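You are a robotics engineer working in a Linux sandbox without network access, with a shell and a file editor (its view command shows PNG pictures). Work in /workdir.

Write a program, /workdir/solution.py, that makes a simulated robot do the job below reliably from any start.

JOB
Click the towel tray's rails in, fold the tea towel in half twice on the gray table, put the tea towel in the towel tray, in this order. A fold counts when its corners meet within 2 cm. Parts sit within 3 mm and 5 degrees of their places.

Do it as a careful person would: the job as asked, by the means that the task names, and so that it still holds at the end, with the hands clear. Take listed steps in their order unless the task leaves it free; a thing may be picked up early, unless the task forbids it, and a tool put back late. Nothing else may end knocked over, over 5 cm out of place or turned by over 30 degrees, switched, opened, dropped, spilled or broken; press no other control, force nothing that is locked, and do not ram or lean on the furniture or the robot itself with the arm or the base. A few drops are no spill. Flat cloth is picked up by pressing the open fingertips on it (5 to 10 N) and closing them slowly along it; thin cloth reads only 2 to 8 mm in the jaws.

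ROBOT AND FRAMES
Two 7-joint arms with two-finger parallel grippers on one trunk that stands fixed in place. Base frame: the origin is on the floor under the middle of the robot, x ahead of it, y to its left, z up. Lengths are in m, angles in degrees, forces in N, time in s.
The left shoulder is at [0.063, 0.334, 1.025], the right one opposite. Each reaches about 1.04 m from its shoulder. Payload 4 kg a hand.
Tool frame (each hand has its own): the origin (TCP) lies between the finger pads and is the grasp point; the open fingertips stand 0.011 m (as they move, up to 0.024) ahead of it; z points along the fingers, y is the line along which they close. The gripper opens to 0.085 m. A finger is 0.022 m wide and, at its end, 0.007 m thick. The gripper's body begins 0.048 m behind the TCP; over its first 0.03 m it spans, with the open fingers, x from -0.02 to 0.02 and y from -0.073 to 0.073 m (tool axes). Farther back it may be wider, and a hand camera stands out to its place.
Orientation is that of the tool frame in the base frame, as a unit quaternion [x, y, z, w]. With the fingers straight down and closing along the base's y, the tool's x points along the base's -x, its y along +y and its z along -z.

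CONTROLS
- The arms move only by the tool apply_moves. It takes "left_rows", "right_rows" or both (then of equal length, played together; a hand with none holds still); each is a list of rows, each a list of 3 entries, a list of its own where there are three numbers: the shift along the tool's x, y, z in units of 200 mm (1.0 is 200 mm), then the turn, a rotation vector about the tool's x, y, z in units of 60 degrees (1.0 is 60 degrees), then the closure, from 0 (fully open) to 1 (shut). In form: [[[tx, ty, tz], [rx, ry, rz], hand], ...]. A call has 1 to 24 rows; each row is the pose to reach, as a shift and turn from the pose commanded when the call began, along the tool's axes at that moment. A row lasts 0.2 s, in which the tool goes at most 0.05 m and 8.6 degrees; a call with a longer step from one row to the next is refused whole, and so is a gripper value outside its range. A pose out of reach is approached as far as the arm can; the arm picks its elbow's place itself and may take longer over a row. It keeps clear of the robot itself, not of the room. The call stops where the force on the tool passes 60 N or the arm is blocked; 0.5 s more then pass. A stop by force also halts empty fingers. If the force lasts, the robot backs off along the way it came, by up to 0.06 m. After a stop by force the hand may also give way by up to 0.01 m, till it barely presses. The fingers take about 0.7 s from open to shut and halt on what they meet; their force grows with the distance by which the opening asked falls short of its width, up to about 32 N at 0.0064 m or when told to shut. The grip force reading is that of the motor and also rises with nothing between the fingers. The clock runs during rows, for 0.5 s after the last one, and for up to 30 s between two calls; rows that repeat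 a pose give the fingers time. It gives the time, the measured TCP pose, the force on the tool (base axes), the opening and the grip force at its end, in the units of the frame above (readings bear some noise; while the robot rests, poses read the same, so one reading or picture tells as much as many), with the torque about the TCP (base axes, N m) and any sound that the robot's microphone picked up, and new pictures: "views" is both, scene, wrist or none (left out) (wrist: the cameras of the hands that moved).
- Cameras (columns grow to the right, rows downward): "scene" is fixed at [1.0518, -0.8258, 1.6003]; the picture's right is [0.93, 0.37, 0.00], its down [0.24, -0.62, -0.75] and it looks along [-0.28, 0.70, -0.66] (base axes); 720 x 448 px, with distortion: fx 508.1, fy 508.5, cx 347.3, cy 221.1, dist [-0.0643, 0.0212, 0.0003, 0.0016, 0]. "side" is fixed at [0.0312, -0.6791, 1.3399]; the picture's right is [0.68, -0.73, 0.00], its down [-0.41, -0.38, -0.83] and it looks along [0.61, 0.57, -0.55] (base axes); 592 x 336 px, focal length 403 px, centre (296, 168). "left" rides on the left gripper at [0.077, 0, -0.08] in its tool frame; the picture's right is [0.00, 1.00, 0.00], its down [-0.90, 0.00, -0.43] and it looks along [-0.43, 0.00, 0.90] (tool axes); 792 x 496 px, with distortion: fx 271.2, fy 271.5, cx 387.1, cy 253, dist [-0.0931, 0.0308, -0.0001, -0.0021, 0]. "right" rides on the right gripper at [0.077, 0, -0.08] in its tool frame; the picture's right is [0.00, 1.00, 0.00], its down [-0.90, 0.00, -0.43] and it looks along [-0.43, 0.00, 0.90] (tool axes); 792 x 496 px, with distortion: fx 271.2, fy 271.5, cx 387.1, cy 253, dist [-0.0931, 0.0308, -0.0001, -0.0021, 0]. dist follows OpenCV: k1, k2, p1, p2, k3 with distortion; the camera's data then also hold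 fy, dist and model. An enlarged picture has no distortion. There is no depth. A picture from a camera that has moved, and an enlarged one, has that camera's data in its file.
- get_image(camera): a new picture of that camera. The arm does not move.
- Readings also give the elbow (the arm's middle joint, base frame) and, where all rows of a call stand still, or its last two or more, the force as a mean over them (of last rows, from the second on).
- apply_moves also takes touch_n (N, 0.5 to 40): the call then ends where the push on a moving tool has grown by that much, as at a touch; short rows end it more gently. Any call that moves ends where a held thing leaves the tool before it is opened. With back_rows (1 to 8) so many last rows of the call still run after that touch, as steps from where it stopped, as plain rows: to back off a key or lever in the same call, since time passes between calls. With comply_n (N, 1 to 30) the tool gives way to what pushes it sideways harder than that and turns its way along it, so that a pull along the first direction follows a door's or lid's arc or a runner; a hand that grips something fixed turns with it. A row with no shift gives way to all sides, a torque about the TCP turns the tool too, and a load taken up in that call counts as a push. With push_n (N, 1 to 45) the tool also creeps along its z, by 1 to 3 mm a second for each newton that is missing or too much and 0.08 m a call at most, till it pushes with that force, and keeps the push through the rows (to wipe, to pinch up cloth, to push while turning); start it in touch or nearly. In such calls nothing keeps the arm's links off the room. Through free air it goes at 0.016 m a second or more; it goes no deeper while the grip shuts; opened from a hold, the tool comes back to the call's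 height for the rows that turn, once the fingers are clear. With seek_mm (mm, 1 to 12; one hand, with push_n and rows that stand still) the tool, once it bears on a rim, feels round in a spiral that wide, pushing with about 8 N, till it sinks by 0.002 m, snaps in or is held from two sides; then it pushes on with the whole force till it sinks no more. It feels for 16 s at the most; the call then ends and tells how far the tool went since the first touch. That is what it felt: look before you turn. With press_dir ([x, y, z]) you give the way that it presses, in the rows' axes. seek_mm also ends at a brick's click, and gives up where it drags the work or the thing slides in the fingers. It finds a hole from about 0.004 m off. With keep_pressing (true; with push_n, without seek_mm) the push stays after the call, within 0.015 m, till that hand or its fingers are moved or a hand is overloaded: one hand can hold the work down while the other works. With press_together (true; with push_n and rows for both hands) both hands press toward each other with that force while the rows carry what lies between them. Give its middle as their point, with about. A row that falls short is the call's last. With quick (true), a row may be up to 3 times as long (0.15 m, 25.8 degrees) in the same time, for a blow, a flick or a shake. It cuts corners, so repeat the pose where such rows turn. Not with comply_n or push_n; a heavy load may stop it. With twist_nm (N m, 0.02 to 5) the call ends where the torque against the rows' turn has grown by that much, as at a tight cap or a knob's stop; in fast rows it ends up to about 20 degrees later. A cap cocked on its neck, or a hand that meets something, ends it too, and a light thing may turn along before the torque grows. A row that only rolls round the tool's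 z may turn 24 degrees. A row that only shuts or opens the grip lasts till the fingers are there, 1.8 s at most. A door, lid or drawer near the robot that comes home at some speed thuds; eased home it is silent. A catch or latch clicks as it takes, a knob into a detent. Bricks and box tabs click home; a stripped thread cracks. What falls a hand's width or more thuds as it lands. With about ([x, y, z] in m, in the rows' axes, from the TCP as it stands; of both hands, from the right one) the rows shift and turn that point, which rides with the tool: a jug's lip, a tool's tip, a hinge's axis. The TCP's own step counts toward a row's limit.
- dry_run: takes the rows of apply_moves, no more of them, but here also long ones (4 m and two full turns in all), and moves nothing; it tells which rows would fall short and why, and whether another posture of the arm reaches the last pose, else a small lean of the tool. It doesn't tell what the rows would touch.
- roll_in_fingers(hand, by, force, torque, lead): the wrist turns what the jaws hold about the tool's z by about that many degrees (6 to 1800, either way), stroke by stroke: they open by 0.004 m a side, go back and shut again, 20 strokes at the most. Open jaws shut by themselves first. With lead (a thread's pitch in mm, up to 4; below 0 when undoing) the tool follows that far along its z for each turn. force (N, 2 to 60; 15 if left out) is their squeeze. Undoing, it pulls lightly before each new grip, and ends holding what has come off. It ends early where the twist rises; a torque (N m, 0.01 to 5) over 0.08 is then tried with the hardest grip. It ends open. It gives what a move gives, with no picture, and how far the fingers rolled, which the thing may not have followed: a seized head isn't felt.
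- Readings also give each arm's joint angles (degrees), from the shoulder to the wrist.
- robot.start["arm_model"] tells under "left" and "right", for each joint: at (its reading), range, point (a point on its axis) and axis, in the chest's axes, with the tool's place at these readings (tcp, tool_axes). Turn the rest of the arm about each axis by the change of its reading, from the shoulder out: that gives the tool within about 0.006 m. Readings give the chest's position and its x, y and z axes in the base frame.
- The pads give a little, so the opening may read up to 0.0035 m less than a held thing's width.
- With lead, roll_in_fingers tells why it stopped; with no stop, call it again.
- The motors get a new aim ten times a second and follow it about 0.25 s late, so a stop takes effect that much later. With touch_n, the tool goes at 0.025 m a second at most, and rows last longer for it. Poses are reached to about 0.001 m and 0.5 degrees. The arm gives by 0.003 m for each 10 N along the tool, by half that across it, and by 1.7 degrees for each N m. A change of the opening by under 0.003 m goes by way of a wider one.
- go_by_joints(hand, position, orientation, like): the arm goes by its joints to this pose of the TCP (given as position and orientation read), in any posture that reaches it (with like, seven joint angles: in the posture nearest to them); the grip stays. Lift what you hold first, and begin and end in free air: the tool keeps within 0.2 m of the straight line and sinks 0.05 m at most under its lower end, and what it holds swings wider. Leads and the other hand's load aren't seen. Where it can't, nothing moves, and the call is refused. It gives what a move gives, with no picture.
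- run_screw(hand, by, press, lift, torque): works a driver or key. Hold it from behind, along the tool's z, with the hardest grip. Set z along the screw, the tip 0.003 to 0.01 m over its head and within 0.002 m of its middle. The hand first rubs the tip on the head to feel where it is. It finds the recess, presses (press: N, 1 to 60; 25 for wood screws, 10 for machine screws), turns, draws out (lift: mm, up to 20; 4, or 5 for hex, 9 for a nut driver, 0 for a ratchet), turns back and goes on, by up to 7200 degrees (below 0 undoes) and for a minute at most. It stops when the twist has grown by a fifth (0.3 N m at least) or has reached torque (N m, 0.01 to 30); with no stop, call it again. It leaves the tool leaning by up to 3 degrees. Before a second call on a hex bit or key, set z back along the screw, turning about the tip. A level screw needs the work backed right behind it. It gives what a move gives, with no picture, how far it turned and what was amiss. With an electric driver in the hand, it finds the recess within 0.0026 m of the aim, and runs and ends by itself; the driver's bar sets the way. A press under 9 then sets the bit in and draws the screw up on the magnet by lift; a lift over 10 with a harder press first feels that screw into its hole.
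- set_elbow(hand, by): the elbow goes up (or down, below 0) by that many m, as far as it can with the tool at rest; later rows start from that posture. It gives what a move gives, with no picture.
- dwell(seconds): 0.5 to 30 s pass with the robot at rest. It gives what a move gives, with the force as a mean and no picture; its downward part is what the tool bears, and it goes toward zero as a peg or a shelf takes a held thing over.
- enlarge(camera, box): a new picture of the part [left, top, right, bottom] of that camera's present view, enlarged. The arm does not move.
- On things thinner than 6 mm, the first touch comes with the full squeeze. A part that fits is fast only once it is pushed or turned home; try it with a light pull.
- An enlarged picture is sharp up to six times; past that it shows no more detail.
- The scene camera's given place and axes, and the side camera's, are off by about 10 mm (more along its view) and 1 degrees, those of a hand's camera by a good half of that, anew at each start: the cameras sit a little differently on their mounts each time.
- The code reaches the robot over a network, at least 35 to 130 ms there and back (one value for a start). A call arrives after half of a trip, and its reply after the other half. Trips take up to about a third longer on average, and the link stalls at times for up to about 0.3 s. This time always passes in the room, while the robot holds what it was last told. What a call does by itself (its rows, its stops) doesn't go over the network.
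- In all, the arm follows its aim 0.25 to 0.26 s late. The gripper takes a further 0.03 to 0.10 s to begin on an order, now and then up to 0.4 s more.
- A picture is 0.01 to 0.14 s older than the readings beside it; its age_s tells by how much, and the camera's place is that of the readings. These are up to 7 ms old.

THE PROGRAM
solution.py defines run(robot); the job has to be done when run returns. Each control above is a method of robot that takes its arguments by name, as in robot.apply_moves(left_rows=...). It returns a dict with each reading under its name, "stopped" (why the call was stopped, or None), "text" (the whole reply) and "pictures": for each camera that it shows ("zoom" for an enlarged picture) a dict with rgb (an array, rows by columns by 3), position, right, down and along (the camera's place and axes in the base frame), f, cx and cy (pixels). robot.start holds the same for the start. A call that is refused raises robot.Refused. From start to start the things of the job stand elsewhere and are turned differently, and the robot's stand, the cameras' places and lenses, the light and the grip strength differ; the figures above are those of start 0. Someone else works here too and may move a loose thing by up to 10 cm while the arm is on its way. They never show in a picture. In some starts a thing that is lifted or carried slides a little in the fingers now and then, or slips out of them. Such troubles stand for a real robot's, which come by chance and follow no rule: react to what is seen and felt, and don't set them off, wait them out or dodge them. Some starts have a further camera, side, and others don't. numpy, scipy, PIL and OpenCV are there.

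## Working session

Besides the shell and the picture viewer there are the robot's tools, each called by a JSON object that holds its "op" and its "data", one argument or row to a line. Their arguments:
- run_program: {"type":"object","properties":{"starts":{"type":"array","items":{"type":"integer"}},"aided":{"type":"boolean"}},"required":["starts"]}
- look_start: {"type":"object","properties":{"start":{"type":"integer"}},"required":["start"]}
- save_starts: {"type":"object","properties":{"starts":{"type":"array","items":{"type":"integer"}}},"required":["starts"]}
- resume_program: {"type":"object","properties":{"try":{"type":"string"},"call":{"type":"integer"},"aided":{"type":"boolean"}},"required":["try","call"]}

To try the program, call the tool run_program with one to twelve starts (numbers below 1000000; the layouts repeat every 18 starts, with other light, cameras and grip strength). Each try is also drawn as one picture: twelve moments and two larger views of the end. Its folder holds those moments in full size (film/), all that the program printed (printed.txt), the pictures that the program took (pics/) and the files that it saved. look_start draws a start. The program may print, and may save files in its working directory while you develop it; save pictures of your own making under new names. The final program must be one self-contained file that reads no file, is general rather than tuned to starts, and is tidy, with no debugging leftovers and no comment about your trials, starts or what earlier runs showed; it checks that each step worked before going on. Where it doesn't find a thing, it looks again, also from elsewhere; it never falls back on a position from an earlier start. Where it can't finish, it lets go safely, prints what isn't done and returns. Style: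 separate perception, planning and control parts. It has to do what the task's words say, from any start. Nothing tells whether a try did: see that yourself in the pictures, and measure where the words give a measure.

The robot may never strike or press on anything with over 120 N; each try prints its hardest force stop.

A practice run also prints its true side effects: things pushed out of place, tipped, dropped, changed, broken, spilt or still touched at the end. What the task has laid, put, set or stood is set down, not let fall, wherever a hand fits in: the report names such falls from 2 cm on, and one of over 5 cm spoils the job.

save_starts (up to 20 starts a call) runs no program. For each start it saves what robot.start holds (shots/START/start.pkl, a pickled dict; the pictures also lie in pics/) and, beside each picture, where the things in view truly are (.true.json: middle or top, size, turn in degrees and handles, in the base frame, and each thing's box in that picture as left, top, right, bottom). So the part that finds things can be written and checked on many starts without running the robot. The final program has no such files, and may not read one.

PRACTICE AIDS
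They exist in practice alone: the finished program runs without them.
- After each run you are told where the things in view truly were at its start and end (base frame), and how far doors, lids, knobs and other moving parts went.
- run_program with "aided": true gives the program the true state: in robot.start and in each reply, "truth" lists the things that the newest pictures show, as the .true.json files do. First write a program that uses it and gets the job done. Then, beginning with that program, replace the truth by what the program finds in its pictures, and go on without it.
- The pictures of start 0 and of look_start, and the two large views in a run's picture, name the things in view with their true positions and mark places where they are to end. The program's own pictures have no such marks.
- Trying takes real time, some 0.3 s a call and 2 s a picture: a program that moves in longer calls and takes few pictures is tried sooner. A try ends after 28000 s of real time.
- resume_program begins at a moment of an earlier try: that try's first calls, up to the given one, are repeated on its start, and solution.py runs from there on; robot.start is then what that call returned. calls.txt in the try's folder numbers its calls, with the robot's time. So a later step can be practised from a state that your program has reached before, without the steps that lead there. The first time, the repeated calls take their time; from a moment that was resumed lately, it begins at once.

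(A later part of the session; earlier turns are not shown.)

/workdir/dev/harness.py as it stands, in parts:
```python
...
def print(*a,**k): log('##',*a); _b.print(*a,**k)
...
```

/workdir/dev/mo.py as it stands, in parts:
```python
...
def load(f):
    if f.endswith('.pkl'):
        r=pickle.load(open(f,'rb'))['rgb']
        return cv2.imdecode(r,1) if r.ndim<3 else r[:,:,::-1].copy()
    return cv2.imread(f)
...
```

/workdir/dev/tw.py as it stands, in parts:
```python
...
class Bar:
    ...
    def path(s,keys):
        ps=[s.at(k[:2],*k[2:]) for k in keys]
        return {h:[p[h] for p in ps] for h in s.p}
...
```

```bash
cd /workdir && cat src/60_ctl.py src/70_bench.py
```

```text
# ---------------------------------------------------------------------------------------------
# Control
# ---------------------------------------------------------------------------------------------

class Trouble(Exception):
    """A step did not work out."""


class Arms:
    """Moves the hands through poses given in the base frame, and reads their senses."""

    ROWS_PER_CALL = 24
    ROW_TURN = 8.0
    RELAXED_JOINTS = {"left": [30, 15, 30, 100, 0, 40, 0], "right": [0, 15, 0, 100, 0, 40, 0]}

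    def __init__(self, robot):
        self.robot = robot
        self.reading = robot.start
        self.aim = {hand: self.pose(hand) for hand in HANDS}
        self.opening = {hand: 0.0 if self.reading[f"{hand}_gripper_force"] > 5 else self.gap(hand) for hand in HANDS}
        self.mount_error = {hand: np.zeros(6) for hand in HANDS}

    def pose(self, hand):
        return Pose(np.array(self.reading[f"{hand}_position"], float),
                    Rotation.from_quat(self.reading[f"{hand}_orientation"]).as_matrix())

    def gap(self, hand):
        return self.reading[f"{hand}_finger_gap"]

    def force(self, hand):
        return np.array(self.reading[f"{hand}_force"], float)

    def elbow_swing(self, hand):
        return elbow_swing(hand, self.pose(hand), np.array(self.reading[f"{hand}_elbow"], float))

    def wound_up(self, hand):
        return np.abs(np.subtract(self.reading[f"{hand}_joint angles"], self.RELAXED_JOINTS[hand])[::2]).max() > 30

    def heard(self):
        return "heard" in self.reading["text"]

    def look(self, camera, box=None):
        reply = self.robot.get_image(camera=camera) if box is None else self.robot.enlarge(camera=camera, box=box)
        picture = next(iter(reply["pictures"].values()))
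        return View(picture, self.gap(camera), self.mount_error[camera]) if camera in HANDS else View(picture)

    def unwind(self, hand, pose):
        """Go to a pose in the posture that leaves all joints the most room."""
        self.reading = self.robot.go_by_joints(
            hand=hand, position=pose.position.tolist(),
            orientation=Rotation.from_matrix(pose.axes).as_quat().tolist(), like=self.RELAXED_JOINTS[hand])
        self.aim[hand] = self.pose(hand)

    def raise_elbow(self, hand):
        self.reading = self.robot.set_elbow(hand=hand, by=0.2)

    def play(self, tracks, **options):
        """Run (pose, opening) rows for one or both hands. Tells whether they all ran to their end."""
        for first in range(0, len(next(iter(tracks.values()))), self.ROWS_PER_CALL):
            parts = {hand: track[first:first + self.ROWS_PER_CALL] for hand, track in tracks.items()}
            rows = {f"{hand}_rows": [self._row(hand, *step) for step in part] for hand, part in parts.items()}
            self.reading = self.robot.apply_moves(**rows, **options)
            cut_short = bool(self.reading["stopped"]) or "out of reach" in self.reading["text"]
            for hand, part in parts.items():
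                self.aim[hand], self.opening[hand] = part[-1]
                if cut_short or "push_n" in options or "comply_n" in options:
                    self.aim[hand] = self._aim_under_load(hand)
            if cut_short:
                return False
        return True

    def _row(self, hand, pose, opening):
        aim = self.aim[hand]
        return [((pose.position - aim.position) @ aim.axes / 0.2).tolist(), (aim.turn_to(pose) / 60).tolist(),
                float(np.clip(1 - opening / FULL_OPENING, 0, 1))]

    def _aim_under_load(self, hand):
        """The commanded pose, told from the measured one and from how far the arm gives way."""
        pose, force = self.pose(hand), self.force(hand)
        return pose.moved(-pose.axes @ (force @ pose.axes * [1.5e-4, 1.5e-4, 3e-4])) if norm(force) > 2.5 else pose

    def try_move(self, paths, step=0.04, opening=None, rest=0, **options):
        """Lead the hands through their lists of poses in step, and hold still for `rest` rows."""
        tracks = {hand: [] for hand in paths}
        last = {hand: self.aim[hand] for hand in paths}
        for goals in zip(*paths.values()):
            count = max(max(norm(goal.position - last[hand].position) / step,
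                            norm(last[hand].turn_to(goal)) / self.ROW_TURN) for hand, goal in zip(paths, goals))
            count = max(1, int(np.ceil(count)))
            for hand, goal in zip(paths, goals):
                width = self.opening[hand] if opening is None else opening
                tracks[hand] += [(last[hand].toward(goal, (row + 1) / count), width) for row in range(count)]
                last[hand] = goal
        return self.play({hand: track + track[-1:] * rest for hand, track in tracks.items()}, **options)

    def move(self, paths, **options):
        if not self.try_move(paths, **options):
            raise Trouble(self.reading["stopped"] or "a pose was out of reach")

    def place(self, hand, *poses, **options):
        """Move one hand and take out what it misses its last pose by."""
        self.move({hand: poses}, rest=2, **options)
        for _ in range(2):
            self.aim[hand] = self.pose(hand)
            if norm(self.aim[hand].position - poses[-1].position) < 0.0004 \
                    and norm(self.aim[hand].turn_to(poses[-1])) < 0.15:
                break
            self.move({hand: poses[-1:]}, rest=1)

    def grip(self, hands, opening, rows=1, rest=0, **options):
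        """Take the fingers to this opening, spread over so many rows."""
        return self.play({hand: [(self.aim[hand], width) for width in
                                 [*np.linspace(self.opening[hand], opening, rows + 1)[1:], *[opening] * rest]]
                          for hand in hands}, **options)

    def press_along(self, tracks, force, **options):
        """Run rows while pushing down with this force."""
        down = unit(sum(-UP @ self.aim[hand].axes for hand in tracks))
        return self.play(tracks, push_n=force, press_dir=down.tolist(), **options)

    def press(self, hand, force, rows, **options):
        return self.press_along({hand: [(self.aim[hand], self.opening[hand])] * rows}, force, **options)

    def rise(self, hands, height=0.05):
        self.move({hand: [drawn_in(hand, self.aim[hand].raised(height))] for hand in hands}, step=0.02)

# ---------------------------------------------------------------------------------------------
# The job
# ---------------------------------------------------------------------------------------------

class Bench:
    """Takes the cameras round the table and keeps what they found."""

    FREE_HEIGHT = TABLE_Z + 0.11

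    def __init__(self, arms):
        self.arms = arms
        self.table = None
        self.tray = None
        self.rails = []
        self.cloth = np.zeros(MAP.xy.shape[:2], bool)

    def _routes(self, goals):
        """Paths over everything on the table, and the least room that they leave between the arms."""
        paths = {}
        for hand, goal in goals.items():
            start = self.arms.aim[hand]
            ends = [drawn_in(hand, pose.raised(max(0, self.FREE_HEIGHT - pose.position[2]))) for pose in (start, goal)]
            paths[hand] = [*swing(hand, *ends), goal]
        rooms = [clearance({**self.arms.aim, **dict(zip(paths, poses))}) for poses in zip(*paths.values())]
        return paths, min(rooms[1:]) - min(0.04, clearance(self.arms.aim), rooms[-1] if len(goals) > 1 else 1)

    def travel(self, goals, opening=None, rest=0):
        """Take empty hands to their goals. An arm that would be in the way steps aside."""
        if "left" in goals and self.arms.elbow_swing("left") > 12:
            self.arms.raise_elbow("left")
        paths, room = self._routes(goals)
        if room < -0.005:
            self.park(*(HANDS if len(goals) > 1 else [other_hand(*goals)]))
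            paths, _ = self._routes(goals)
        self.arms.move(paths, step=0.045, opening=opening, rest=rest)

    def park(self, *hands):
        goals = {hand: parking_pose(hand) for hand in hands
                 if norm(self.arms.aim[hand].position - parking_pose(hand).position) > 0.02}
        if len(goals) == 1 and self._routes(goals)[1] < -0.005:
            goals = {hand: parking_pose(hand) for hand in HANDS}
        if goals:
            self.arms.move(self._routes(goals)[0], step=0.045)
        for hand, pose in goals.items():
            if self.arms.wound_up(hand):
                self.arms.unwind(hand, pose)

    def view_from(self, hand, pose):
        self.travel({hand: pose}, opening=FULL_OPENING, rest=3)
        return self.arms.look(hand)

    def prepare(self):
        """Find the tray, and learn from it how the hands' cameras sit."""
        for hand in HANDS:
            self.arms.unwind(hand, parking_pose(hand).moved([0, -0.08 if hand == "left" else 0, 0]))
        for _ in range(3):
            if self._calibrate():
                return
        raise Trouble("the tray could not be measured")

    def _calibrate(self):
        self.park("left")
        self.locate_tray(afresh=True)
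        stations = {"right": [((-0.01, 0.14), 0), ((0, 0.12), 90), ((-0.02, 0), 0), ((0, -0.1), -90), ((-0.01, -0.14), 0)],
                    "left": [((-0.02, 0.3), 0), ((-0.02, 0.08), -80), ((-0.03, 0.1), 0)]}
        for hand, offsets in stations.items():
            views = [self.view_from(hand, viewing_pose(hand, self.tray.xy + offset, 0.265, yaw=yaw))
                     for offset, yaw in offsets]
            error, tray, misfit = find_mount_error(views, self.tray, tray_known=hand == "left")
            if misfit > 0.0012 or norm(error[:3]) > 0.025:
                return False
            self.arms.mount_error[hand] = error
            if hand == "right":
                self.tray = tray
                self.park(hand)
        return True

    def locate_tray(self, afresh=False):
        """Measure the tray from above; look for it from elsewhere if it is not where it was."""
        for attempt in range(5):
            if attempt or afresh:
                sight = self.arms.look("scene") if attempt < 2 else \
                    self.view_from("right", viewing_pose("right", np.array([0.66, 0.2 * attempt - 0.85]), 0.42))
                self.tray = find_tray(sight) or self.tray
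            if self.tray is not None:
                view = self.view_from("right", viewing_pose("right", self.tray.xy - [0.02, 0], 0.27))
                rough = find_tray(view)
                if rough is not None:
                    centred = norm(rough.xy - self.tray.xy) < 0.04
                    self.tray, quality = fit_outline([view], [view.outline(view.light_wood)], rough, tray_solid, 0.03)
                    if centred and (quality > 0.6 or afresh):
                        return view
        raise Trouble("the tray was not found")

    def survey(self):
        """Look over the whole table for the rails and the towel."""
        self.park("left")
        views = [self.locate_tray()]
        views.append(self.view_from("right", viewing_pose("right", np.array([0.68, self.tray.xy[1] + 0.2]), 0.33)))
        self.park("right")
        views += [self.view_from("left", viewing_pose("left", np.array([0.68, y]), 0.33, self.table))
                  for y in (0.0, 0.2, 0.37)]
        self.rails = find_rails(views, self.table.back if self.table else 0.93)
        self.table = self.table or find_table(views, self.rails + [self.tray])
        self.cloth = ndimage.binary_fill_holes(ndimage.binary_closing(
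            MAP.carve(views, [ndimage.maximum_filter(view.greenness, 9) > 0.5 for view in views], [0.01]), iterations=4))

    def heights(self, without=None):
        """How high things stand on the map."""
        heights = np.where(self.cloth, 0.06, 0.0)
        for box in tray_solid(self.tray) + [rail for rail in self.rails if rail is not without]:
            heights = np.maximum(heights, box.top * (box.distance(MAP.xy) < 0))
        return heights
```

```bash
cd /workdir && cat src/72_rails.py src/74_towel.py
```

```text
class TrayAssembly:
    """Clicks the four rails into the tray. The right hand fits them; the left one fetches those out of its reach."""

    ATTEMPTS = 12

    def __init__(self, bench):
        self.bench, self.arms = bench, bench.arms
        self.fitted = set()
        self.held = None

    def run(self):
        self.bench.survey()
        home = self.bench.tray.xy
        for _ in range(self.ATTEMPTS):
            try:
                for index in range(4):
                    if index not in self.fitted:
                        self._fit(index)
                self._slide_tray(home)
                self._check_seats(self.bench.locate_tray())
                return
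            except Trouble as trouble:
                print(f"Rails: {trouble}; looking again.")
                self.let_go()
                self.bench.survey()
        raise Trouble(f"only {len(self.fitted)} of the 4 rails are in")

    def let_go(self):
        """Put a rail that is still in a hand back where it was taken, and lift the hands."""
        if self.held and self._holds(*self.held):
            grip, rail = self.held
            try:
                self._set_down(grip, rail, grip.pose(replace(rail, yaw=grip.yaw)))
            except Trouble:
                self._lower_and_open(grip, self.arms.aim[grip.hand].position[2] - TABLE_Z - TIP)
        self.held = None
        for hand in HANDS:
            if self.arms.opening[hand] == 0:
                self.arms.grip([hand], self.arms.gap(hand) + 0.016)
        self.bench.park(*HANDS)

    def _check_seats(self, view):
        lost = {index for index in self.fitted if not shows_rail(view, seats(self.bench.tray)[index])}
        self.fitted -= lost
        if lost:
            raise Trouble("a rail is no longer in its slot")

    def _loose_rails(self):
        taken = [seats(self.bench.tray)[index] for index in self.fitted]
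        return [rail for rail in self.bench.rails if all(overlap(rail, seat) < 0.5 for seat in taken)]

    def _grips(self, hand, rail, **options):
        neighbours = [other for other in self.bench.rails if other is not rail]
        return rail_grips(hand, rail, neighbours, self.bench.table, **options)

    def _fitting_grip(self, rail, seat):
        """A grip of the right hand that can take the rail straight to its seat, if there is one."""
        grips = self._grips("right", rail, shifts=[0]) if stands(rail) else []
        return next((grip for grip in grips if abs(grip.lean) <= 20 and not grip.roll
                     and grip.poses_at(seat, self.bench.table)), None)

    def _fit(self, index):
        bench = self.bench
        bench.park("left")
        self._check_seats(bench.locate_tray())
        if self.fitted:
            self._slide_tray(bench.tray.xy + shift_into_reach(seats(bench.tray)[index]))
        seat = seats(bench.tray)[index]
        fitting = [rail for rail in self._loose_rails() if rail.length == seat.length]
        if not fitting:
            raise Trouble("a rail was not found")
        rail = min(fitting, key=lambda rail: rail.xy[1])
        if self._fitting_grip(rail, seat) is None:
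            rail = self._fetch(rail)
        bench.park("left")
        bench.locate_tray()
        seat = seats(bench.tray)[index]
        rail = self._inspect("right", rail)
        grip = self._fitting_grip(rail, seat)
        if grip is None:
            raise Trouble("the rail stands out of reach")
        self._pick(grip, rail)
        self._click_in(grip, rail, seat)
        self.fitted.add(index)

    def _inspect(self, hand, rail):
        """Measure a rail from close above, just before taking it."""
        bench = self.bench
        for _ in range(3):
            grips = self._grips(hand, rail)
            yaw = grips[0].yaw if grips else 0.0
            view = bench.view_from(hand, viewing_pose(hand, rail.xy, 0.05 + 0.75 * rail.length, bench.table, yaw))
            fitted, quality = fit_outline([view], [view.outline(view.dark_wood)], rail, lambda box: [box], 0.009)
            if shows_rail(view, fitted) and quality > 0.6:
                bench.rails = [fitted if other is rail else other for other in bench.rails]
                return fitted
            raise Trouble("the rail is not where it was seen")

    def _holds(self, grip, rail):
        return abs(self.arms.gap(grip.hand) - 2 * rail.half[1]) < 0.005

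    def _pick(self, grip, rail):
        arms, hand, pose = self.arms, grip.hand, grip.pick_pose(rail)
        arms.grip([hand], grip.opening)
        self.bench.travel({hand: pose.raised(0.04)})
        arms.place(hand, pose.raised(0.028))
        if not arms.try_move({hand: [pose]}, step=0.005, touch_n=4):
            arms.move({hand: [pose.raised(0.06)]})
            raise Trouble("the fingers met something on the way down to a rail")
        arms.place(hand, pose)
        arms.grip([hand], 0.0, rows=5)
        self.held = grip, rail
        if not self._holds(grip, rail):
            raise Trouble("the fingers missed the rail")
        self.bench.rails = [other for other in self.bench.rails if other is not rail]

    def _carry(self, grip, rail, goal, hover):
        """Carry the held rail, as low as the things on the way allow, to just over its goal."""
        hand, start = grip.hand, self.arms.aim[grip.hand]
        level = grip.pose(replace(rail, foot=carrying_lift(start, goal, rail.length, self.bench.heights()))).position[2]
        lifted, over = (drawn_in(hand, pose.raised(max(level - pose.position[2], hover))) for pose in (start, goal))
        clear = lifted.moved([0, min(0, self.bench.table.wall - 0.18 - lifted.position[1]), 0])
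        self.arms.move({hand: [lifted, *swing(hand, drawn_in(hand, clear), over)]}, step=0.035)
        if not self._holds(grip, rail):
            raise Trouble("the rail slipped out of the fingers")
        self.arms.place(hand, goal.raised(hover), step=0.02)

    def _set_down(self, grip, rail, goal):
        self._carry(grip, rail, goal, 0.025)
        self._lower_and_open(grip, 0.032)

    def _lower_and_open(self, grip, depth):
        arms, hand = self.arms, grip.hand
        arms.try_move({hand: [arms.aim[hand].raised(-depth)]}, step=0.004, touch_n=4)
        self._open_and_rise(grip)

    def _open_and_rise(self, grip):
        self.arms.grip([grip.hand], max(grip.opening, 0.03), rows=4)
        self.held = None
        self.arms.move({grip.hand: [self.arms.aim[grip.hand].raised(0.045)]}, step=0.025)

    def _fetch(self, rail):
        """Stand a rail where the right hand can take it squarely."""
        bench = self.bench
        hand = next((hand for hand in sorted(HANDS, key=lambda hand: norm(rail.xy - SHOULDER[hand][:2]))
                     if self._grips(hand, rail)), None)
        if hand is None:
            raise Trouble("no hand can get at a rail")
        bench.park(other_hand(hand))
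        rail = self._inspect(hand, rail)
        places = resting_places(rail.length, bench.heights(without=rail) > 0, bench.table, rail.xy)
        for grip, place in itertools.product(self._grips(hand, rail)[:20], places):
            for goal in grip.poses_at(place, bench.table):
                self._pick(grip, rail)
                self._set_down(grip, rail, goal)
                bench.rails.append(place)
                return place
        raise Trouble("there is no free place to stand a rail")

    def _click_in(self, grip, rail, seat):
        arms, hand = self.arms, grip.hand
        goal = grip.poses_at(seat, self.bench.table)[0]
        self._carry(grip, rail, goal, 0.016)
        arms.try_move({hand: [goal]}, step=0.002, touch_n=3)
        clicked = arms.heard()
        log('touch', (arms.pose(hand).position-goal.position)*1000)
        if not clicked:
            arms.press(hand, 16, rows=6, seek_mm=4)
            clicked = arms.heard()
        log('pressed', (arms.pose(hand).position-goal.position)*1000)
        if not (clicked and self._holds(grip, rail)):
            raise Trouble("the rail did not click in")
        arms.move({hand: [arms.pose(hand)]})
        self._open_and_rise(grip)
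        self.bench.rails.append(seat)

    def _slide_tray(self, xy):
        """Slide the tray over the table by its nearest rail, and press that rail home once more."""
        arms, bench = self.arms, self.bench
        shift = xy - bench.tray.xy
        if norm(shift) < 0.005:
            return
        handle = min((seats(bench.tray)[index] for index in self.fitted), key=lambda seat: seat.xy[0])
        grip = rail_grips("right", handle, [], bench.table)[0]
        loose = self._loose_rails()
        self._pick(grip, handle)
        self.held = None
        arms.try_move({"right": [arms.aim["right"].moved(np.append(shift, 0))]}, step=0.005, touch_n=12)
        arms.press("right", 14, rows=4)
        arms.move({"right": [arms.pose("right")]})
        self._open_and_rise(grip)
        bench.tray = replace(bench.tray, xy=xy)
        bench.rails = loose + [seats(bench.tray)[index] for index in self.fitted]




class TowelFolding:
    """Spreads the towel, folds it twice and lays it in the tray.

    A fold is made by lifting the towel along the fold's line, so that its halves hang together,
    and laying it down again. The corners are never gripped, so they stay flat.
    """

    ATTEMPTS = 8
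    STROKES = 20
    SIZES = (TOWEL, TOWEL * [1, 0.5], TOWEL[::-1] / 2)
    OVERHANG = 0.032
    EMPTY_GAP = 0.0012

    def __init__(self, bench):
        self.bench, self.arms = bench, bench.arms
        self.folds = 0

    def run(self):
        sheet = self._spread()
        self._fold_lengthwise(sheet)
        sheet = self._look(np.array([0.62, sheet.middle[1]]), 0.33)
        self._fold_across(sheet)
        sheet = self._look(np.array([0.65, 0.12]), 0.28)
        self._put_in_tray(sheet)
        self.bench.locate_tray()

    def _look(self, xy, height, hand="left"):
        self.bench.travel({hand: overhead_pose(hand, xy, height), other_hand(hand): parking_pose(other_hand(hand))},
                          opening=FULL_OPENING, rest=3)
        sheet = find_towel(self.arms.look(hand))
        if sheet is None:
            raise Trouble("the towel was not found")
        log('sheet',sheet.corners.round(3).tolist(),np.array([sheet.span(*p) for p in EDGES+DIAGONALS]).round(3),'rag %.3f'%sheet.raggedness())
        return sheet

    def _spread(self):
        place = spreading_place(self.bench.table, self.bench.tray)
        spreading = Spreading(rectangle(place, TOWEL))
        for _ in range(self.STROKES):
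            sheet = self._look(place + [0.01, 0], 0.43)
            if spreading.done(sheet):
                return sheet
            strokes, step = spreading.next_strokes(sheet)
            plan = share_strokes(strokes, self.bench.table)
            log('pull',spreading.pulled[-1] or ('sweep',spreading.swept[-1]),bool(plan))
            if plan:
                self._draw(plan, step)
        raise Trouble("the towel would not lie flat")

    def _come_down(self, places, opening, height=0.007):
        """Bring the fingertips to just over their places, given as (xy, axes)."""
        poses = {hand: touching(xy, height, axes, opening) for hand, (xy, axes) in places.items()}
        self.bench.travel({hand: pose.raised(0.055) for hand, pose in poses.items()}, opening=opening)
        self.arms.move({hand: [pose.raised(0.006), pose] for hand, pose in poses.items()}, step=0.013)

    def _draw(self, plan, step=0.01, opening=0.0):
        """Press the fingertips on the cloth and draw it along the table."""
        arms = self.arms
        self._come_down({hand: (start, axes) for hand, (start, _, axes) in plan.items()}, opening)
        rows = min(18, 1 + int(max(norm(end - start) for start, end, _ in plan.values()) / step))
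        shares = [*np.zeros(5), *np.linspace(0, 1, rows + 1)]
        arms.press_along({hand: [(arms.aim[hand].moved(share * np.append(end - start, 0)), opening) for share in shares]
                          for hand, (start, end, _) in plan.items()}, 5.5)
        arms.rise(plan)

    def _pinch(self, sheet, places, opening, layers):
        """Gather a pleat of all layers between the fingers of both hands."""
        arms = self.arms
        self._come_down(places, opening)
        if not all(sheet.matches(arms.look(hand)) for hand in places):
            raise Trouble("the towel has moved")
        widths = [*[opening] * 5, *np.linspace(opening, 0, 10), 0, 0]
        arms.press_along({hand: [(arms.aim[hand], width) for width in widths] for hand in places}, 6)
        if min(arms.gap(hand) for hand in places) < 0.0018 * layers - 0.0006:
            raise Trouble("the fingers did not get hold of the towel")
        left, right = (places[hand][0] for hand in HANDS)
        ease = 0.0015 * np.append(unit(left - right), 0)
        poses = {"left": arms.pose("left").moved(-ease), "right": arms.pose("right").moved(ease)}
        return Hanger(poses, above((left + right) / 2, 0.002), angle_of(left - right))

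    def _lay_down(self, hanger, drop, tail, direction):
        """Lift the towel, carry it to `tail` and lay it out along x, so gently that its lower edge trails."""
        arms, (x, y) = self.arms, tail
        hang = (x, y, drop + 0.015, 90, 0)
        arms.move(hanger.through([(*hanger.middle[:2], 0.002, hanger.yaw, 0),
                                  (*hanger.middle[:2], drop + 0.025, hanger.yaw, 0), hang]), step=0.022, rest=3)
        arms.move(hanger.through([hang, (x + 0.075 * direction, y, drop - 0.022, 90, 0),
                                  (x + (drop + 0.05) * direction, y, 0.008, 90, 0)]), step=0.015)
        self._release(HANDS)

    def _release(self, hands):
        self.arms.grip(hands, 0.028, rows=4)
        self.arms.rise(hands)

    def _fold_lengthwise(self, sheet):
        left, right = (sheet.corners[[0, 3]].mean(axis=0), sheet.corners[[1, 2]].mean(axis=0))
        line = unit(left - right)
        hanger = self._pinch(sheet, {"left": (left - 0.014 * line, hand_axes(angle_of(-line))),
                                     "right": (right + 0.014 * line, hand_axes(angle_of(line)))}, 0.045, layers=1)
        self._lay_down(hanger, TOWEL[1] / 2 - 0.013, (self.bench.table.front, sheet.middle[1]), 1)

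    def _fold_across(self, sheet):
        near, far = (sheet.inside(sheet.corners[list(pair)].mean(axis=0), 0.002) for pair in EDGES[:2])
        line = unit(far - near)
        hanger = self._pinch(sheet, {"left": (far - 0.014 * line, hand_axes(angle_of(line))),
                                     "right": (near + 0.005 * line, hand_axes(angle_of(line), 36))}, 0.06, layers=2)
        self._lay_down(hanger, TOWEL[0] / 2 - 0.015, (self.bench.table.front + 0.335, 0.12), -1)

    def _put_in_tray(self, sheet):
        arms, bench = self.arms, self.bench
        edge = sheet.corners[:2].mean(axis=0)
        start = edge + 0.06 * unit(sheet.middle - edge)
        bench.park("left")
        self._draw({"right": (start, np.array([bench.table.front - self.OVERHANG + 0.06, 0.05]), hand_axes(0, 10))}, opening=0.06)
        bench.locate_tray()
        sheet = self._look(np.array([0.58, 0.05]), 0.28, "right")
        x, y = bench.table.front - 0.018, sheet.corners[:2, 1].mean() - 0.006
        axes = hand_axes(90)
        hanger = Hanger({"right": Pose(above((x, y), 0.013), axes)}, above((x, y), 0), 90)
        bench.travel(hanger.at(x + 0.04, y, 0.12, 90, 15), opening=0.05)
        arms.move(hanger.through([(x + 0.04, y, 0.12, 90, 15), (x - 0.028, y, 0.05, 90, 55), (x - 0.023, y, 0.006, 90, 62)]))
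        arms.place("right", hanger.at(x - 0.023, y, 0.006, 90, 62)["right"])
        arms.try_move({"right": [hanger.at(x, y, 0.006, 90, 62)["right"]]}, step=0.01, touch_n=5)
        arms.grip(["right"], 0.0, rows=6)
        tray = bench.tray
        yaw = 90 + tray.yaw
        arms.move(hanger.through([(x, y, 0.006, 90, 62), (x + 0.1, y, 0.13, 90, 30), (x + 0.24, y, 0.26, 90, 20),
                                  (*tray.at(0.2, 0.2), 0.3, yaw, 35), (*tray.at(0.2), 0.28, yaw, 35),
                                  (*tray.at(0.2), 0.25, yaw, 35)]), step=0.022, rest=3)
        arms.move(hanger.through([(*tray.at(0.2), 0.25, yaw, 35), (*tray.at(0.09), 0.18, yaw, 30),
                                  (*tray.at(-0.092), 0.032, yaw, 10)]), step=0.015)
        self._release(["right"])
```

```bash
cd /workdir && cat mk mkt show lg dev/harness.py dev/lib.py dev/layouts.py dev/t_rails.py dev/t_tray.py; head -50 dev/tw.py; ls runs; nproc; free -g
```

```text
#!/bin/bash
# mk < test code : sources + logging harness + test code
cd /workdir; cat src/*.py dev/harness.py - > solution.py; python -c "import solution"
#!/bin/bash
# mkt RUNDIR < test code : towel test with the state of that run
cd /workdir; (cat dev/tw.py; python -c "print('STATE=%r'%open('runs/$1/state.pkl','rb').read().hex())"; cat) | ./mk
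#!/usr/bin/env python
# sh RUN [cols width] [numbers...] : ortho montage of top views
import sys; sys.path.insert(0,'/workdir/dev')
from lib import *
fs=sorted(glob.glob(f'/workdir/runs/{sys.argv[1]}/p*.pkl'))
if len(sys.argv)>4: fs=[f for f in fs if str(int(f.split('/p')[-1].split('_')[0])) in sys.argv[4:]]
ims=[]
for f in fs:
    v=view(f); ims.append(ortho(v) if v.p['cam'] in HANDS and v.axes[2,2]<-0.9 and v.origin[2]>0.95 and v.p['f']<400 and v.origin[1]>-0.2 else v.p['rgb'][:,:,::-1].copy())
mo.mont(ims,int(sys.argv[2]),int(sys.argv[3]),'/workdir/v/m.png',[f.split('/')[-1][:-4] for f in fs])
#!/bin/bash
sed 's/ J\[[^]]*\]//g; s/, /,/g' /workdir/runs/$1/log.txt | cut -c1-${3:-210} | grep "${2:-.}"

import time as _time, json as _json, builtins as _b
_LOG=open('log.txt','w',buffering=1); _T0=_time.time()
np.set_printoptions(precision=4,suppress=True,linewidth=200)
def log(*a): _b.print(*a,file=_LOG)
def print(*a,**k): log('##',*a); _b.print(*a,**k)
class Spy:
    def __init__(s,r): s._r=r; s.start=r.start; s.Refused=r.Refused; s.n=0; s.truth=r.start.get('truth'); s.npic=0
    def __getattr__(s,name):
        def call(**kw):
            try: rep=getattr(s._r,name)(**kw)
            except s._r.Refused as e: s.n+=1; log(s.n,name,'REFUSED',e); raise
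            s.n+=1
            if name in('get_image','enlarge'):
                import pickle
                p=dict(next(iter(rep['pictures'].values()))); p['cam']=kw['camera']; p['truth']=rep.get('truth')
                p['rgb']=cv2.imencode('.jpg',p['rgb'][:,:,::-1],[1,97,cv2.IMWRITE_JPEG_SAMPLING_FACTOR,cv2.IMWRITE_JPEG_SAMPLING_FACTOR_444])[1]
                p['mount']=_ARMS[0].mount_error.get(kw['camera'],np.zeros(6)) if _ARMS else np.zeros(6)
                if _ARMS and kw['camera'] in HANDS: p['gap']=_ARMS[0].gap(kw['camera']); q=_ARMS[0].pose(kw['camera']); p['tool']=(q.position,q.axes)
                pickle.dump(p,open(f"p{s.n:03d}_{kw['camera']}.pkl",'wb'))
                t=''
                if rep.get('truth'):
                    s.truth=rep['truth']
                    for x in s.truth:
                        if x['name']=='tea towel': t=f"towel {x['own_corners']} open {x['lies_open']} top {x['top_z']} "+str({k:v for k,v in x.items() if k not in ('name','centre','corners','own_corners','lies_open','top_z')} or '')
                if t==getattr(s,'_t',None): t=''
                else: s._t=t
                log(s.n,name,kw['camera'],t)
            elif 'time' in rep:
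                hs=[h for h in HANDS if h+'_rows' in kw or kw.get('hand')==h]
                o={k:v for k,v in kw.items() if not k.endswith('rows') and k not in('press_dir','position','orientation','like','hand')}
                ex=[l[:150] for l in rep['text'].split('\n') if not l.startswith(('left_','right_','chest','time','left joints','right joints','stops so'))]
                log(s.n,f"t={rep['time']:.0f}/{_time.time()-_T0:.0f}",o or '',' | '.join(f"{h[0].upper()} {rep[h+'_position']} F{rep[h+'_force']} g{rep[h+'_finger_gap']} J{[int(j) for j in rep[h+'_joint angles']]}".replace(', ',',') for h in hs),ex or '')
            return rep
        if name.startswith('_'): raise AttributeError(name)
        return call
_ARMS=[]
_ai=Arms.__init__
def _ai2(s,r): _ai(s,r); _ARMS[:]=[s]
Arms.__init__=_ai2
import sys,pickle,glob,os,time,importlib
src=''.join(open(f).read() for f in sorted(glob.glob('/workdir/src/*.py')))
open('/tmp/sol.py','w').write(src); sys.path[:0]=['/tmp','/workdir/dev']
from sol import *
import sol, mo
np.set_printoptions(precision=3,suppress=True,linewidth=200)
def pic(f):
    p=pickle.load(open(f,'rb'))
    if p['rgb'].ndim<3: p['rgb']=cv2.imdecode(p['rgb'],1)[:,:,::-1].copy()
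    return p
def view(f):
    p=pic(f); v=View(p,p.get('gap',0.085) if p['cam'] in HANDS else None,p.get('mount',np.zeros(6))); v.p=p; return v

def truth_towel(v):
    for x in v.p.get('truth') or []:
        if x['name']=='tea towel': return x
def ortho(v,x0=0.45,x1=0.97,y0=-0.3,y1=0.42,cell=0.001,h=0.002,mark=True):
    X,Y=np.meshgrid(np.arange(x1,x0,-cell),np.arange(y1,y0,-cell),indexing='ij')
    px,seen=v.project(np.dstack([X,Y,np.full_like(X,TABLE_Z+h)]))
    im=cv2.remap(v.p['rgb'][:,:,::-1],px,None,cv2.INTER_CUBIC)*seen[...,None].astype(np.uint8)
    im=np.ascontiguousarray(im)
    t=truth_towel(v)
    if t and mark:
        for i,c in enumerate(t['own_corners']):
            c=np.array(c); c=v.origin+(c-v.origin)*(TABLE_Z+h-v.origin[2])/(c[2]-v.origin[2])
            p=(int(round((y1-c[1])/cell)),int(round((x1-c[0])/cell))); cv2.circle(im,p,4,(0,0,255),1,cv2.LINE_AA); cv2.putText(im,str(i),(p[0]+5+8*(i%2),p[1]-5+10*(i//2)),0,0.4,(255,0,0),1,cv2.LINE_AA)
    return im
import sys; sys.path.insert(0,'/workdir/dev')
from lib import *
import json
def layout(s):
    things={}
    for f in glob.glob(f'/workdir/shots/{s}/pics/*.true.json'):
        tr=json.load(open(f)); tr=tr if isinstance(tr,list) else tr.get('things',tr)
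        for x in tr: things[(x['name'],str(x.get('centre') or x.get('top')))]=x
    T=list(things.values())
    tr=[x for x in T if x['name']=='towel tray'][0]; tray=tray_at((tr.get('centre') or tr['top'])[:2],tr['yaw']+90)
    rails=[rail_at(x['centre'][:2],wrap(x['yaw']+90*(x['size'][0]<0.1),180),max(x['size'])) for x in T if 'rail' in x['name']]
    tw=[x for x in T if x['name']=='tea towel'][0]
    return tray,rails,Table(0.496,tray.xy[1]+0.917),tw
if __name__=='__main__':
    for s in range(18):
        tray,rails,table,tw=layout(s); out=[]
        for L in (SHORT,SHORT,LONG,LONG):
            c=[r for r in rails if abs(r.length-L)<0.02]
            if not c: out.append('?'); continue
            r=min(c,key=lambda r:r.xy[1]); rails=[o for o in rails if o is not r]
            h='right' if r.xy[1]<0 else 'left'; g=rail_grips(h,r,rails,table)
            out.append(f"({r.xy[0]:.2f},{r.xy[1]:.2f},{r.yaw:.0f})"+(f"{h[0]} s{g[0].shift*100:.0f} l{g[0].lean} r{g[0].roll} o{g[0].opening*1000:.0f}".replace(' s0 l0 r0 o34','') if g else 'NONE'))
        print(s,'wall %.2f'%table.wall,' | '.join(out))
def run(robot):
    robot=Spy(robot); a=Arms(robot); b=Bench(a)
    b.prepare(); log(a.mount_error)
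    TrayAssembly(b).run()
    b.park(*HANDS)
    import pickle; pickle.dump((a.mount_error,(b.table.front,b.table.left),(b.tray.xy,b.tray.yaw)),open('state.pkl','wb'))
def spread_mm(robot):
    c=corners(robot); return int(1000*max(norm(p-q) for p in c for q in c)),np.round((c-c[1])[:,:2]*1000).astype(int).tolist(),c[1].tolist()
def trial(robot,off,paths):
    robot,arms,bench=setup(robot,STATE); self=TowelFolding(bench)
    sheet = self._look(np.array([0.60, 0.05]), 0.30, "right")
    x, y = bench.table.front - 0.018, sheet.corners[:2, 1].mean() + off
    axes = hand_axes(90)
    hanger = Hanger({"right": Pose(above((x, y), 0.013), axes)}, above((x, y), 0), 90)
    bench.travel(hanger.at(x + 0.04, y, 0.12, 90, 15), opening=0.05)
    arms.move(hanger.through([(x + 0.04, y, 0.12, 90, 15), (x - 0.028, y, 0.05, 90, 55), (x - 0.023, y, 0.006, 90, 62)]))
    arms.place("right", hanger.at(x - 0.023, y, 0.006, 90, 62)["right"])
    arms.try_move({"right": [hanger.at(x, y, 0.006, 90, 62)["right"]]}, step=0.01, touch_n=5)
    arms.grip(["right"], 0.0, rows=6)
    tray = bench.tray; yaw = 90 + tray.yaw
    st=lambda d,h,p:(*tray.at(d,off),h,yaw,p)
    S=[(x, y, 0.006, 90, 62), (x + 0.1, y, 0.13, 90, 30), (x + 0.24, y, 0.27, 90, 15),(*tray.at(0.1, 0.2), 0.31, yaw, 20)]
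    for name,step,P in paths:
        arms.move(hanger.through(S+[st(P[0][0],0.31,20),st(*P[0])]),step=0.025,rest=2)
        arms.move(hanger.through([st(*q) for q in P]),step=step)
        zoom(robot,'scene',above(tray.xy,0.02),0.18)
        log('shape',off,name,*spread_mm(robot))
        S=[st(*P[-1]),st(0,0.14,15),st(0.1,0.31,20)]
    self._release(['right'])
A=[(0.2,0.25,25),(0.09,0.18,25),(-0.092,0.032,10)]
B=[(0.19,0.245,25),(0.13,0.238,22),(0.06,0.19,20),(-0.03,0.09,15),(-0.092,0.032,10)]
C=[(0.19,0.245,25),(0.13,0.238,22),(0.06,0.16,20),(0.0,0.075,25),(-0.092,0.032,15)]
def setup(robot,state):
    import pickle
    robot=Spy(robot); a=Arms(robot); b=Bench(a)
    m,t,tr=pickle.loads(bytes.fromhex(state))
    a.mount_error=m; b.table=Table(*t); b.tray=tray_at(*tr)
    return robot,a,b
def corners(robot):
    return np.array([x for x in robot.truth if x['name']=='tea towel'][0]['own_corners'])
def tip_len(opening): return 0.024-0.013*(opening/FULL_OPENING)**2.3
def tip_pose(xy,h,axes,opening=0.0):
    low=-np.clip(axes[2,0]*8,-1,1)*0.011
    return Pose(above(xy,h)-axes@[low,0,tip_len(opening)],axes)
def lean_axes(hand,xys,yaw=None,h=0.06,least=0):
    out=angle_of(np.mean(xys,axis=0)-SHOULDER[hand][:2]); yaw=out if yaw is None else yaw
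    for lean in range(least,56,2):
        ax=hand_axes(yaw,lean)
        if all(within_reach(hand,tip_pose(xy,z,ax),0.005) for xy in xys for z in (0,h)): break
    return ax
def top(b,y=0.08,x=0.64,h=0.36):
    b.travel({'right':parking_pose('right'),'left':viewing_pose('left',np.array([x,y]),h)},opening=FULL_OPENING,rest=3)
    return b.arms.look('left')
def push(a,tracks,n):
    h=next(iter(tracks))
    return a.play(tracks,push_n=n,press_dir=(-UP@a.aim[h].axes).tolist())
def drag2(b,moves,n=4,step=0.012,opening=0.0):
    a=b.arms; yaw={h:angle_of(np.mean(m,axis=0)-SHOULDER[h][:2]) for h,m in moves.items()}
    for lean in range(0,56,2):
        ax={h:hand_axes(yaw[h],lean) for h in moves}
        if all(within_reach(h,tip_pose(xy,z,ax[h]),0.005) for h,m in moves.items() for xy in m for z in (0,0.06)): break
    log('lean',lean)
    b.travel({h:tip_pose(m[0],0.05,ax[h]) for h,m in moves.items()},opening=opening)
    a.move({h:[tip_pose(m[0],0.008,ax[h])] for h,m in moves.items()},step=0.012)
    cnt=int(min(19,max(norm(m[1]-m[0]) for m in moves.values())/step+1))
    push(a,{h:[(a.aim[h].moved(np.append(m[1]-m[0],0)*s),opening) for s in [0]*5+list(np.arange(1,cnt+1)/cnt)] for h,m in moves.items()},n)
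    a.move({h:[a.aim[h].raised(0.04)] for h in moves})
def hold(b,h,xy,n=8,least=0):
    a=b.arms; ax=lean_axes(h,[xy],least=least)
    b.travel({h:tip_pose(xy,0.05,ax)},opening=0.0)
    a.move({h:[tip_pose(xy,0.008,ax)]},step=0.012)
    a.press(h,n,rows=6,keep_pressing=True)
def rise(a,*hs,d=0.05): a.move({h:[a.aim[h].raised(d)] for h in hs},step=0.02)
def ins(c,i,d=0.018): return c[i]+d*unit(c.mean(0)-c[i])
def zoom(robot,cam,xyz,half=0.12):
    v=View(robot.start['pictures'][cam]) if cam in robot.start.get('pictures',{}) and cam not in HANDS else None
    if v is None:
        if cam not in _CAMS: _CAMS[cam]=View(next(iter(robot._r.get_image(camera=cam)['pictures'].values()))); robot.n+=1
        v=_CAMS[cam]
    p,_=v.project(np.array(xyz,float)); r=v.matrix[0,0]*half/norm(np.array(xyz)-v.origin); H,W=v.hue.shape
    robot.enlarge(camera=cam,box=[int(max(0,p[0]-r)),int(max(0,p[1]-r*.7)),int(min(W,p[0]+r)),int(min(H,p[1]+r*.7))])
_CAMS={}
002_start0
003_start0
004_start6
005_start6
006_start6
007_start6
008_start0
008_start10
008_start12
008_start3
008_start4
008_start5
009_start21
009_start22
009_start28
009_start30
010_start0
010_start3
010_start4
010_start6
011_start0
012_start0
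013_start0
014_start0
015_start0
016_start0
017_start0
018_start0
019_start0
020_start0
021_start0
022_start0
023_start0
024_start0
025_start6
026_start6
027_start6
028_start6
029_start6
030_start6
031_start6
032_start6
033_start6
034_start6
035_start6
2
               total        used        free      shared  buff/cache   available
Mem:               3           0           3           0           0           3
Swap:              0           0           0
```

```bash
cd /workdir && python3 -c "
import json
d=json.load(open('shots/0/pics/000_scene.true.json')) if __import__('os').path.exists('shots/0/pics/000_scene.true.json') else None
print(json.dumps(d)[:3000])
"; ls shots/0 shots/0/pics; ls runs/010_start3 | head -20
```

```text
{"time_s": 0.0, "things": [{"name": "long rail", "centre": [0.654, 0.44, 0.757], "size": [0.012, 0.28, 0.034], "yaw": 83.0, "tilt": 0, "foot_top_z": [0.74, 0.774], "box": [341, 121, 425, 156]}, {"name": "long rail", "centre": [0.771, 0.302, 0.757], "size": [0.012, 0.28, 0.034], "yaw": -82.0, "tilt": 0, "foot_top_z": [0.74, 0.774], "box": [356, 158, 456, 185]}, {"name": "short rail", "centre": [0.769, 0.366, 0.757], "size": [0.2, 0.012, 0.034], "yaw": 4.0, "tilt": 0, "foot_top_z": [0.74, 0.774], "box": [377, 148, 445, 171]}, {"name": "short rail", "centre": [0.687, -0.14, 0.757], "size": [0.2, 0.012, 0.034], "yaw": 24.0, "tilt": 0, "foot_top_z": [0.74, 0.774], "box": [265, 262, 355, 278]}, {"name": "tea towel", "centre": [0.777, 0.104, 0.758], "corners": [[0.746, 0.0, 0.765], [0.901, 0.025, 0.742], [0.873, 0.233, 0.742], [0.666, 0.186, 0.751]], "top_z": 0.801, "own_corners": [[0.686, 0.204, 0.741], [0.706, 0.049, 0.741], [0.901, 0.025, 0.742], [0.873, 0.233, 0.742]], "lies_open": 0.23, "box": [343, 187, 439, 253]}, {"name": "gray table", "top":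 [0.845, 0.025, 0.74], "size": [1.07, 0.68], "yaw": -90.0}, {"name": "towel tray", "top": [0.71, -0.35, 0.749], "size": [0.228, 0.28], "yaw": -90.0}, {"name": "door lever", "centre": [0.339, 0.622, 1.021], "handles": [[0.308, 0.544, 1.022]], "moves": "turns", "axis": [0.0, -1.0, 0.0], "pivot": [0.378, 0.602, 1.02], "now": -0.0, "shut_open": [0.0, 40.0], "box": [277, 22, 315, 31]}]}
shots/0:
pics
start.pkl

shots/0/pics:
000_left.json
000_left.png
000_left.true.json
000_right.json
000_right.png
000_right.true.json
000_scene.json
000_scene.png
000_scene.true.json
000_side.json
000_side.png
000_side.true.json
calls.txt
film
film.png
log.txt
p004_scene.pkl
p006_right.pkl
p008_right.pkl
p010_right.pkl
p012_right.pkl
p014_right.pkl
p016_right.pkl
p019_left.pkl
p021_left.pkl
p023_left.pkl
p026_right.pkl
p028_right.pkl
p031_left.pkl
p033_left.pkl
p035_left.pkl
p038_right.pkl
```

View /workdir/start0/pics/000_scene.png

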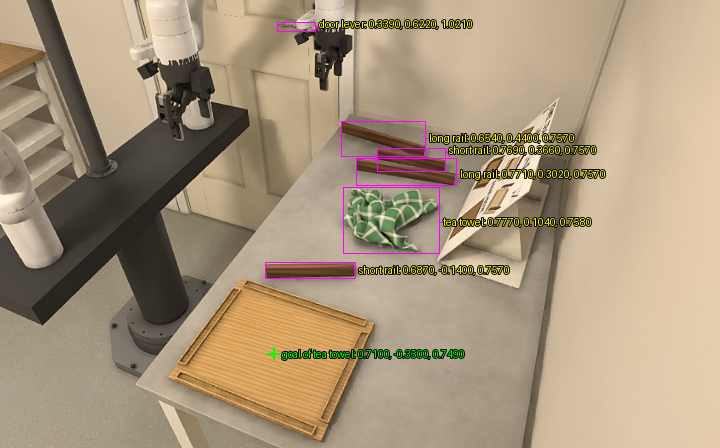

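```bash
cd /workdir && ./lg 010_start3 . 200 | sed -n '95,175p'
```

```text
92 t=173/200  L [0.5899,0.1213,0.8579] F[-0.6,1.1,-0.5] g0.0118 
93 t=174/202  L [0.591,0.1212,0.803] F[0.3,-0.9,-0.2] g0.0118 
94 t=175/204  L [0.5915,0.1202,0.8031] F[-0.2,0.5,-0.9] g0.0118 
95 t=176/205  L [0.5915,0.1203,0.803] F[0.1,-1.0,-0.6] g0.0118 
96 t=179/209 {'touch_n': 4} L [0.591,0.1201,0.7772] F[0.2,-0.4,-0.4] g0.0118 ["stopped in row 9 (left hand): the force on the tool changed by as much as was asked; the commanded pose now lies on the r
97 t=180/211  L [0.591,0.1201,0.7773] F[-0.5,-0.2,1.6] g0.0342 
98 t=181/211  L [0.5908,0.1199,0.8225] F[1.0,-0.1,-1.0] g0.0342 
99 t=185/214  L [0.5189,0.3275,1.0524] F[-0.1,-0.1,-0.7] g0.0342 
100 t=187/217  R [0.5331,-0.4518,0.9052] F[0.4,0.1,0.3] g0.0852 
101 get_image right 
102 t=193/223  R [0.5606,0.1427,0.8481] F[-0.4,0.1,0.0] g0.0852 
103 get_image right 
104 t=194/226  R [0.5606,0.1427,0.8483] F[-0.1,-0.5,0.5] g0.0343 
105 t=199/231  R [0.5896,0.1194,0.8491] F[-0.4,0.1,0.5] g0.0343 
106 t=201/234  R [0.5926,0.1175,0.8166] F[0.5,1.1,0.8] g0.0343 
107 t=203/236  R [0.5918,0.1175,0.804] F[0.6,0.4,-0.2] g0.0343 
108 t=204/238  R [0.5907,0.1196,0.8066] F[-0.6,0.5,-0.8] g0.0343 
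109 t=205/239  R [0.5917,0.1188,0.8062] F[-0.1,-0.1,0.4] g0.0343 
110 t=206/241 {'touch_n': 4} R [0.5908,0.12,0.7775] F[-0.4,-0.3,0.2] g0.0343 
111 t=208/243  R [0.5909,0.1197,0.7776] F[-0.5,-0.2,0.3] g0.0343 
112 t=209/243  R [0.5908,0.1188,0.7775] F[-0.4,-0.6,0.1] g0.0343 
113 t=210/244  R [0.5919,0.1189,0.7775] F[-0.2,0.4,0.1] g0.0343 
114 t=212/246  R [0.592,0.1189,0.7776] F[-0.2,-0.2,-0.2] g0.012 
115 t=218/255  R [0.752,-0.4523,0.8551] F[-0.5,-0.1,-0.8] g0.012 
116 t=219/258  R [0.7515,-0.4525,0.8002] F[-0.3,-0.1,-0.3] g0.012 
117 t=220/259  R [0.7513,-0.4512,0.8035] F[1.4,-0.4,-0.3] g0.012 
118 t=221/260  R [0.7524,-0.4511,0.8034] F[0.0,-0.4,-0.9] g0.012 
119 t=223/264 {'touch_n': 3} R [0.7529,-0.4505,0.7927] F[0.6,0.2,1.0] g0.012 ["stopped in row 9 (right hand): the force on the tool changed by as much as was asked; the commanded pose now lies on the 
touch [0.9065 0.8535 5.7   ]
120 t=229/274 {'push_n': 16,'seek_mm': 4} R [0.7478,-0.4524,0.7867] F[1.7,-0.3,-0.3] g0.012 ['the right tool went since the first touch: [-0.0054,-0.0021,-0.0062]','heard: snap','stopped in row 6 (rig
pressed [-4.1935 -1.0465 -0.3   ]
121 t=229/275  R [0.7478,-0.4524,0.7867] F[0.4,0.4,0.5] g0.012 
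122 t=231/277  R [0.7477,-0.4524,0.7866] F[-0.5,-0.6,0.3] g0.0341 
123 t=232/277  R [0.7489,-0.4538,0.8312] F[0.8,0.5,-0.2] g0.0341 
124 t=236/281  R [0.5337,-0.4515,0.9101] F[-0.4,0.6,-0.5] g0.0849 
125 get_image right 
126 t=238/284  R [0.5195,-0.4488,1.0511] F[0.8,0.5,-0.2] g0.0849 
127 t=242/287  L [0.6326,0.3343,0.9018] F[-0.2,0.4,0.2] g0.0855 
128 get_image left 
129 t=244/291  L [0.6326,0.3343,0.9019] F[-0.3,0.7,-0.6] g0.0343 
130 t=245/292  L [0.6808,0.3462,0.8213] F[0.3,0.1,0.5] g0.0343 
131 t=246/293  L [0.6798,0.3463,0.8084] F[-0.1,0.3,-0.4] g0.0343 
132 t=248/294  L [0.6795,0.3486,0.8063] F[-0.3,0.5,0.1] g0.0343 
133 t=248/295  L [0.6789,0.347,0.8058] F[-0.6,0.3,-0.1] g0.0343 
134 t=250/296 {'touch_n': 4} L [0.6783,0.3475,0.7774] F[0.6,0.8,-0.3] g0.0343 
135 t=251/297  L [0.6786,0.3475,0.7778] F[-0.8,0.4,-0.7] g0.0343 
136 t=252/298  L [0.6795,0.3475,0.7778] F[-0.7,-0.3,0.6] g0.0343 
137 t=253/299  L [0.6784,0.3484,0.7787] F[0.2,0.4,-0.1] g0.0343 
138 t=256/301  L [0.6784,0.3483,0.7785] F[0.0,0.6,0.1] g0.0121 
139 t=258/306  L [0.6206,0.1885,0.8039] F[-1.0,-0.6,-1.0] g0.0 ['stopped in row 12 (left hand): the held thing left the tool; the commanded pose is now the measured one']
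## Rails: stopped in row 12 (left hand): the held thing left the tool; the commanded pose is now the measured one; looking again.
140 t=259/306  L [0.6211,0.1889,0.8042] F[0.6,0.7,-0.1] g0.0162 
141 t=263/309  L [0.5216,0.3307,1.0509] F[0.5,0.4,-1.1] g0.0162 
142 t=265/311  R [0.5295,-0.45,0.91] F[-0.2,-0.2,0.0] g0.0849 
143 get_image right 
144 t=268/315  R [0.6308,-0.2525,0.9702] F[-0.5,-0.2,0.5] g0.0849 
145 get_image right 
146 t=271/319  R [0.5191,-0.4488,1.0513] F[-0.1,0.4,-0.9] g0.0849 
147 t=275/323  L [0.6308,0.0009,0.9699] F[-0.3,-0.2,-0.3] g0.0854 
148 get_image left 
149 t=278/326  L [0.6306,0.1993,0.9706] F[0.2,0.1,-0.5] g0.0854 
150 get_image left 
151 t=281/330  L [0.6316,0.3702,0.9696] F[-0.1,0.6,-0.2] g0.0854 
152 get_image left 
153 t=284/336  L [0.5213,0.3318,1.0514] F[-0.3,-0.4,-0.4] g0.0854 
154 t=286/338  R [0.5308,-0.4498,0.9115] F[-0.6,-0.6,0.0] g0.0849 
155 get_image right 
156 t=288/341  R [0.5207,-0.4487,1.0505] F[-0.4,0.7,-0.9] g0.0849 
157 t=292/343  L [0.6105,0.2457,0.9001] F[0.2,0.4,0.3] g0.0854 
158 get_image left 
159 t=294/347  L [0.6106,0.2457,0.9001] F[-0.7,0.3,0.1] g0.0566 
160 t=296/350  L [0.6495,0.2729,0.8046] F[-0.6,-0.1,-0.2] g0.0566 
161 t=297/351  L [0.6493,0.2743,0.7929] F[-0.8,-0.3,0.5] g0.0566 
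162 t=298/351  L [0.6475,0.2728,0.7944] F[0.4,0.4,0.4] g0.0566 
163 t=299/352  L [0.6484,0.2728,0.7927] F[0.0,-0.5,-0.2] g0.0566 
164 t=300/354 {'touch_n': 4} L [0.6484,0.2735,0.7652] F[0.3,0.5,-0.4] g0.0566 
165 t=302/355  L [0.6484,0.2734,0.7656] F[0.7,-0.5,-0.2] g0.0566 
166 t=302/356  L [0.6473,0.2723,0.7644] F[0.4,0.3,0.1] g0.0566 
167 t=304/357  L [0.6489,0.2738,0.766] F[-0.7,0.9,-0.2] g0.0566 
168 t=306/359  L [0.6487,0.2738,0.766] F[-0.8,-0.5,0.3] g0.0341 
169 t=308/363  L [0.6086,0.1666,0.8015] F[-0.1,-1.3,-0.9] g0.0001 ['stopped in row 9 (left hand): the held thing left the tool; the commanded pose is now the measured one']
```

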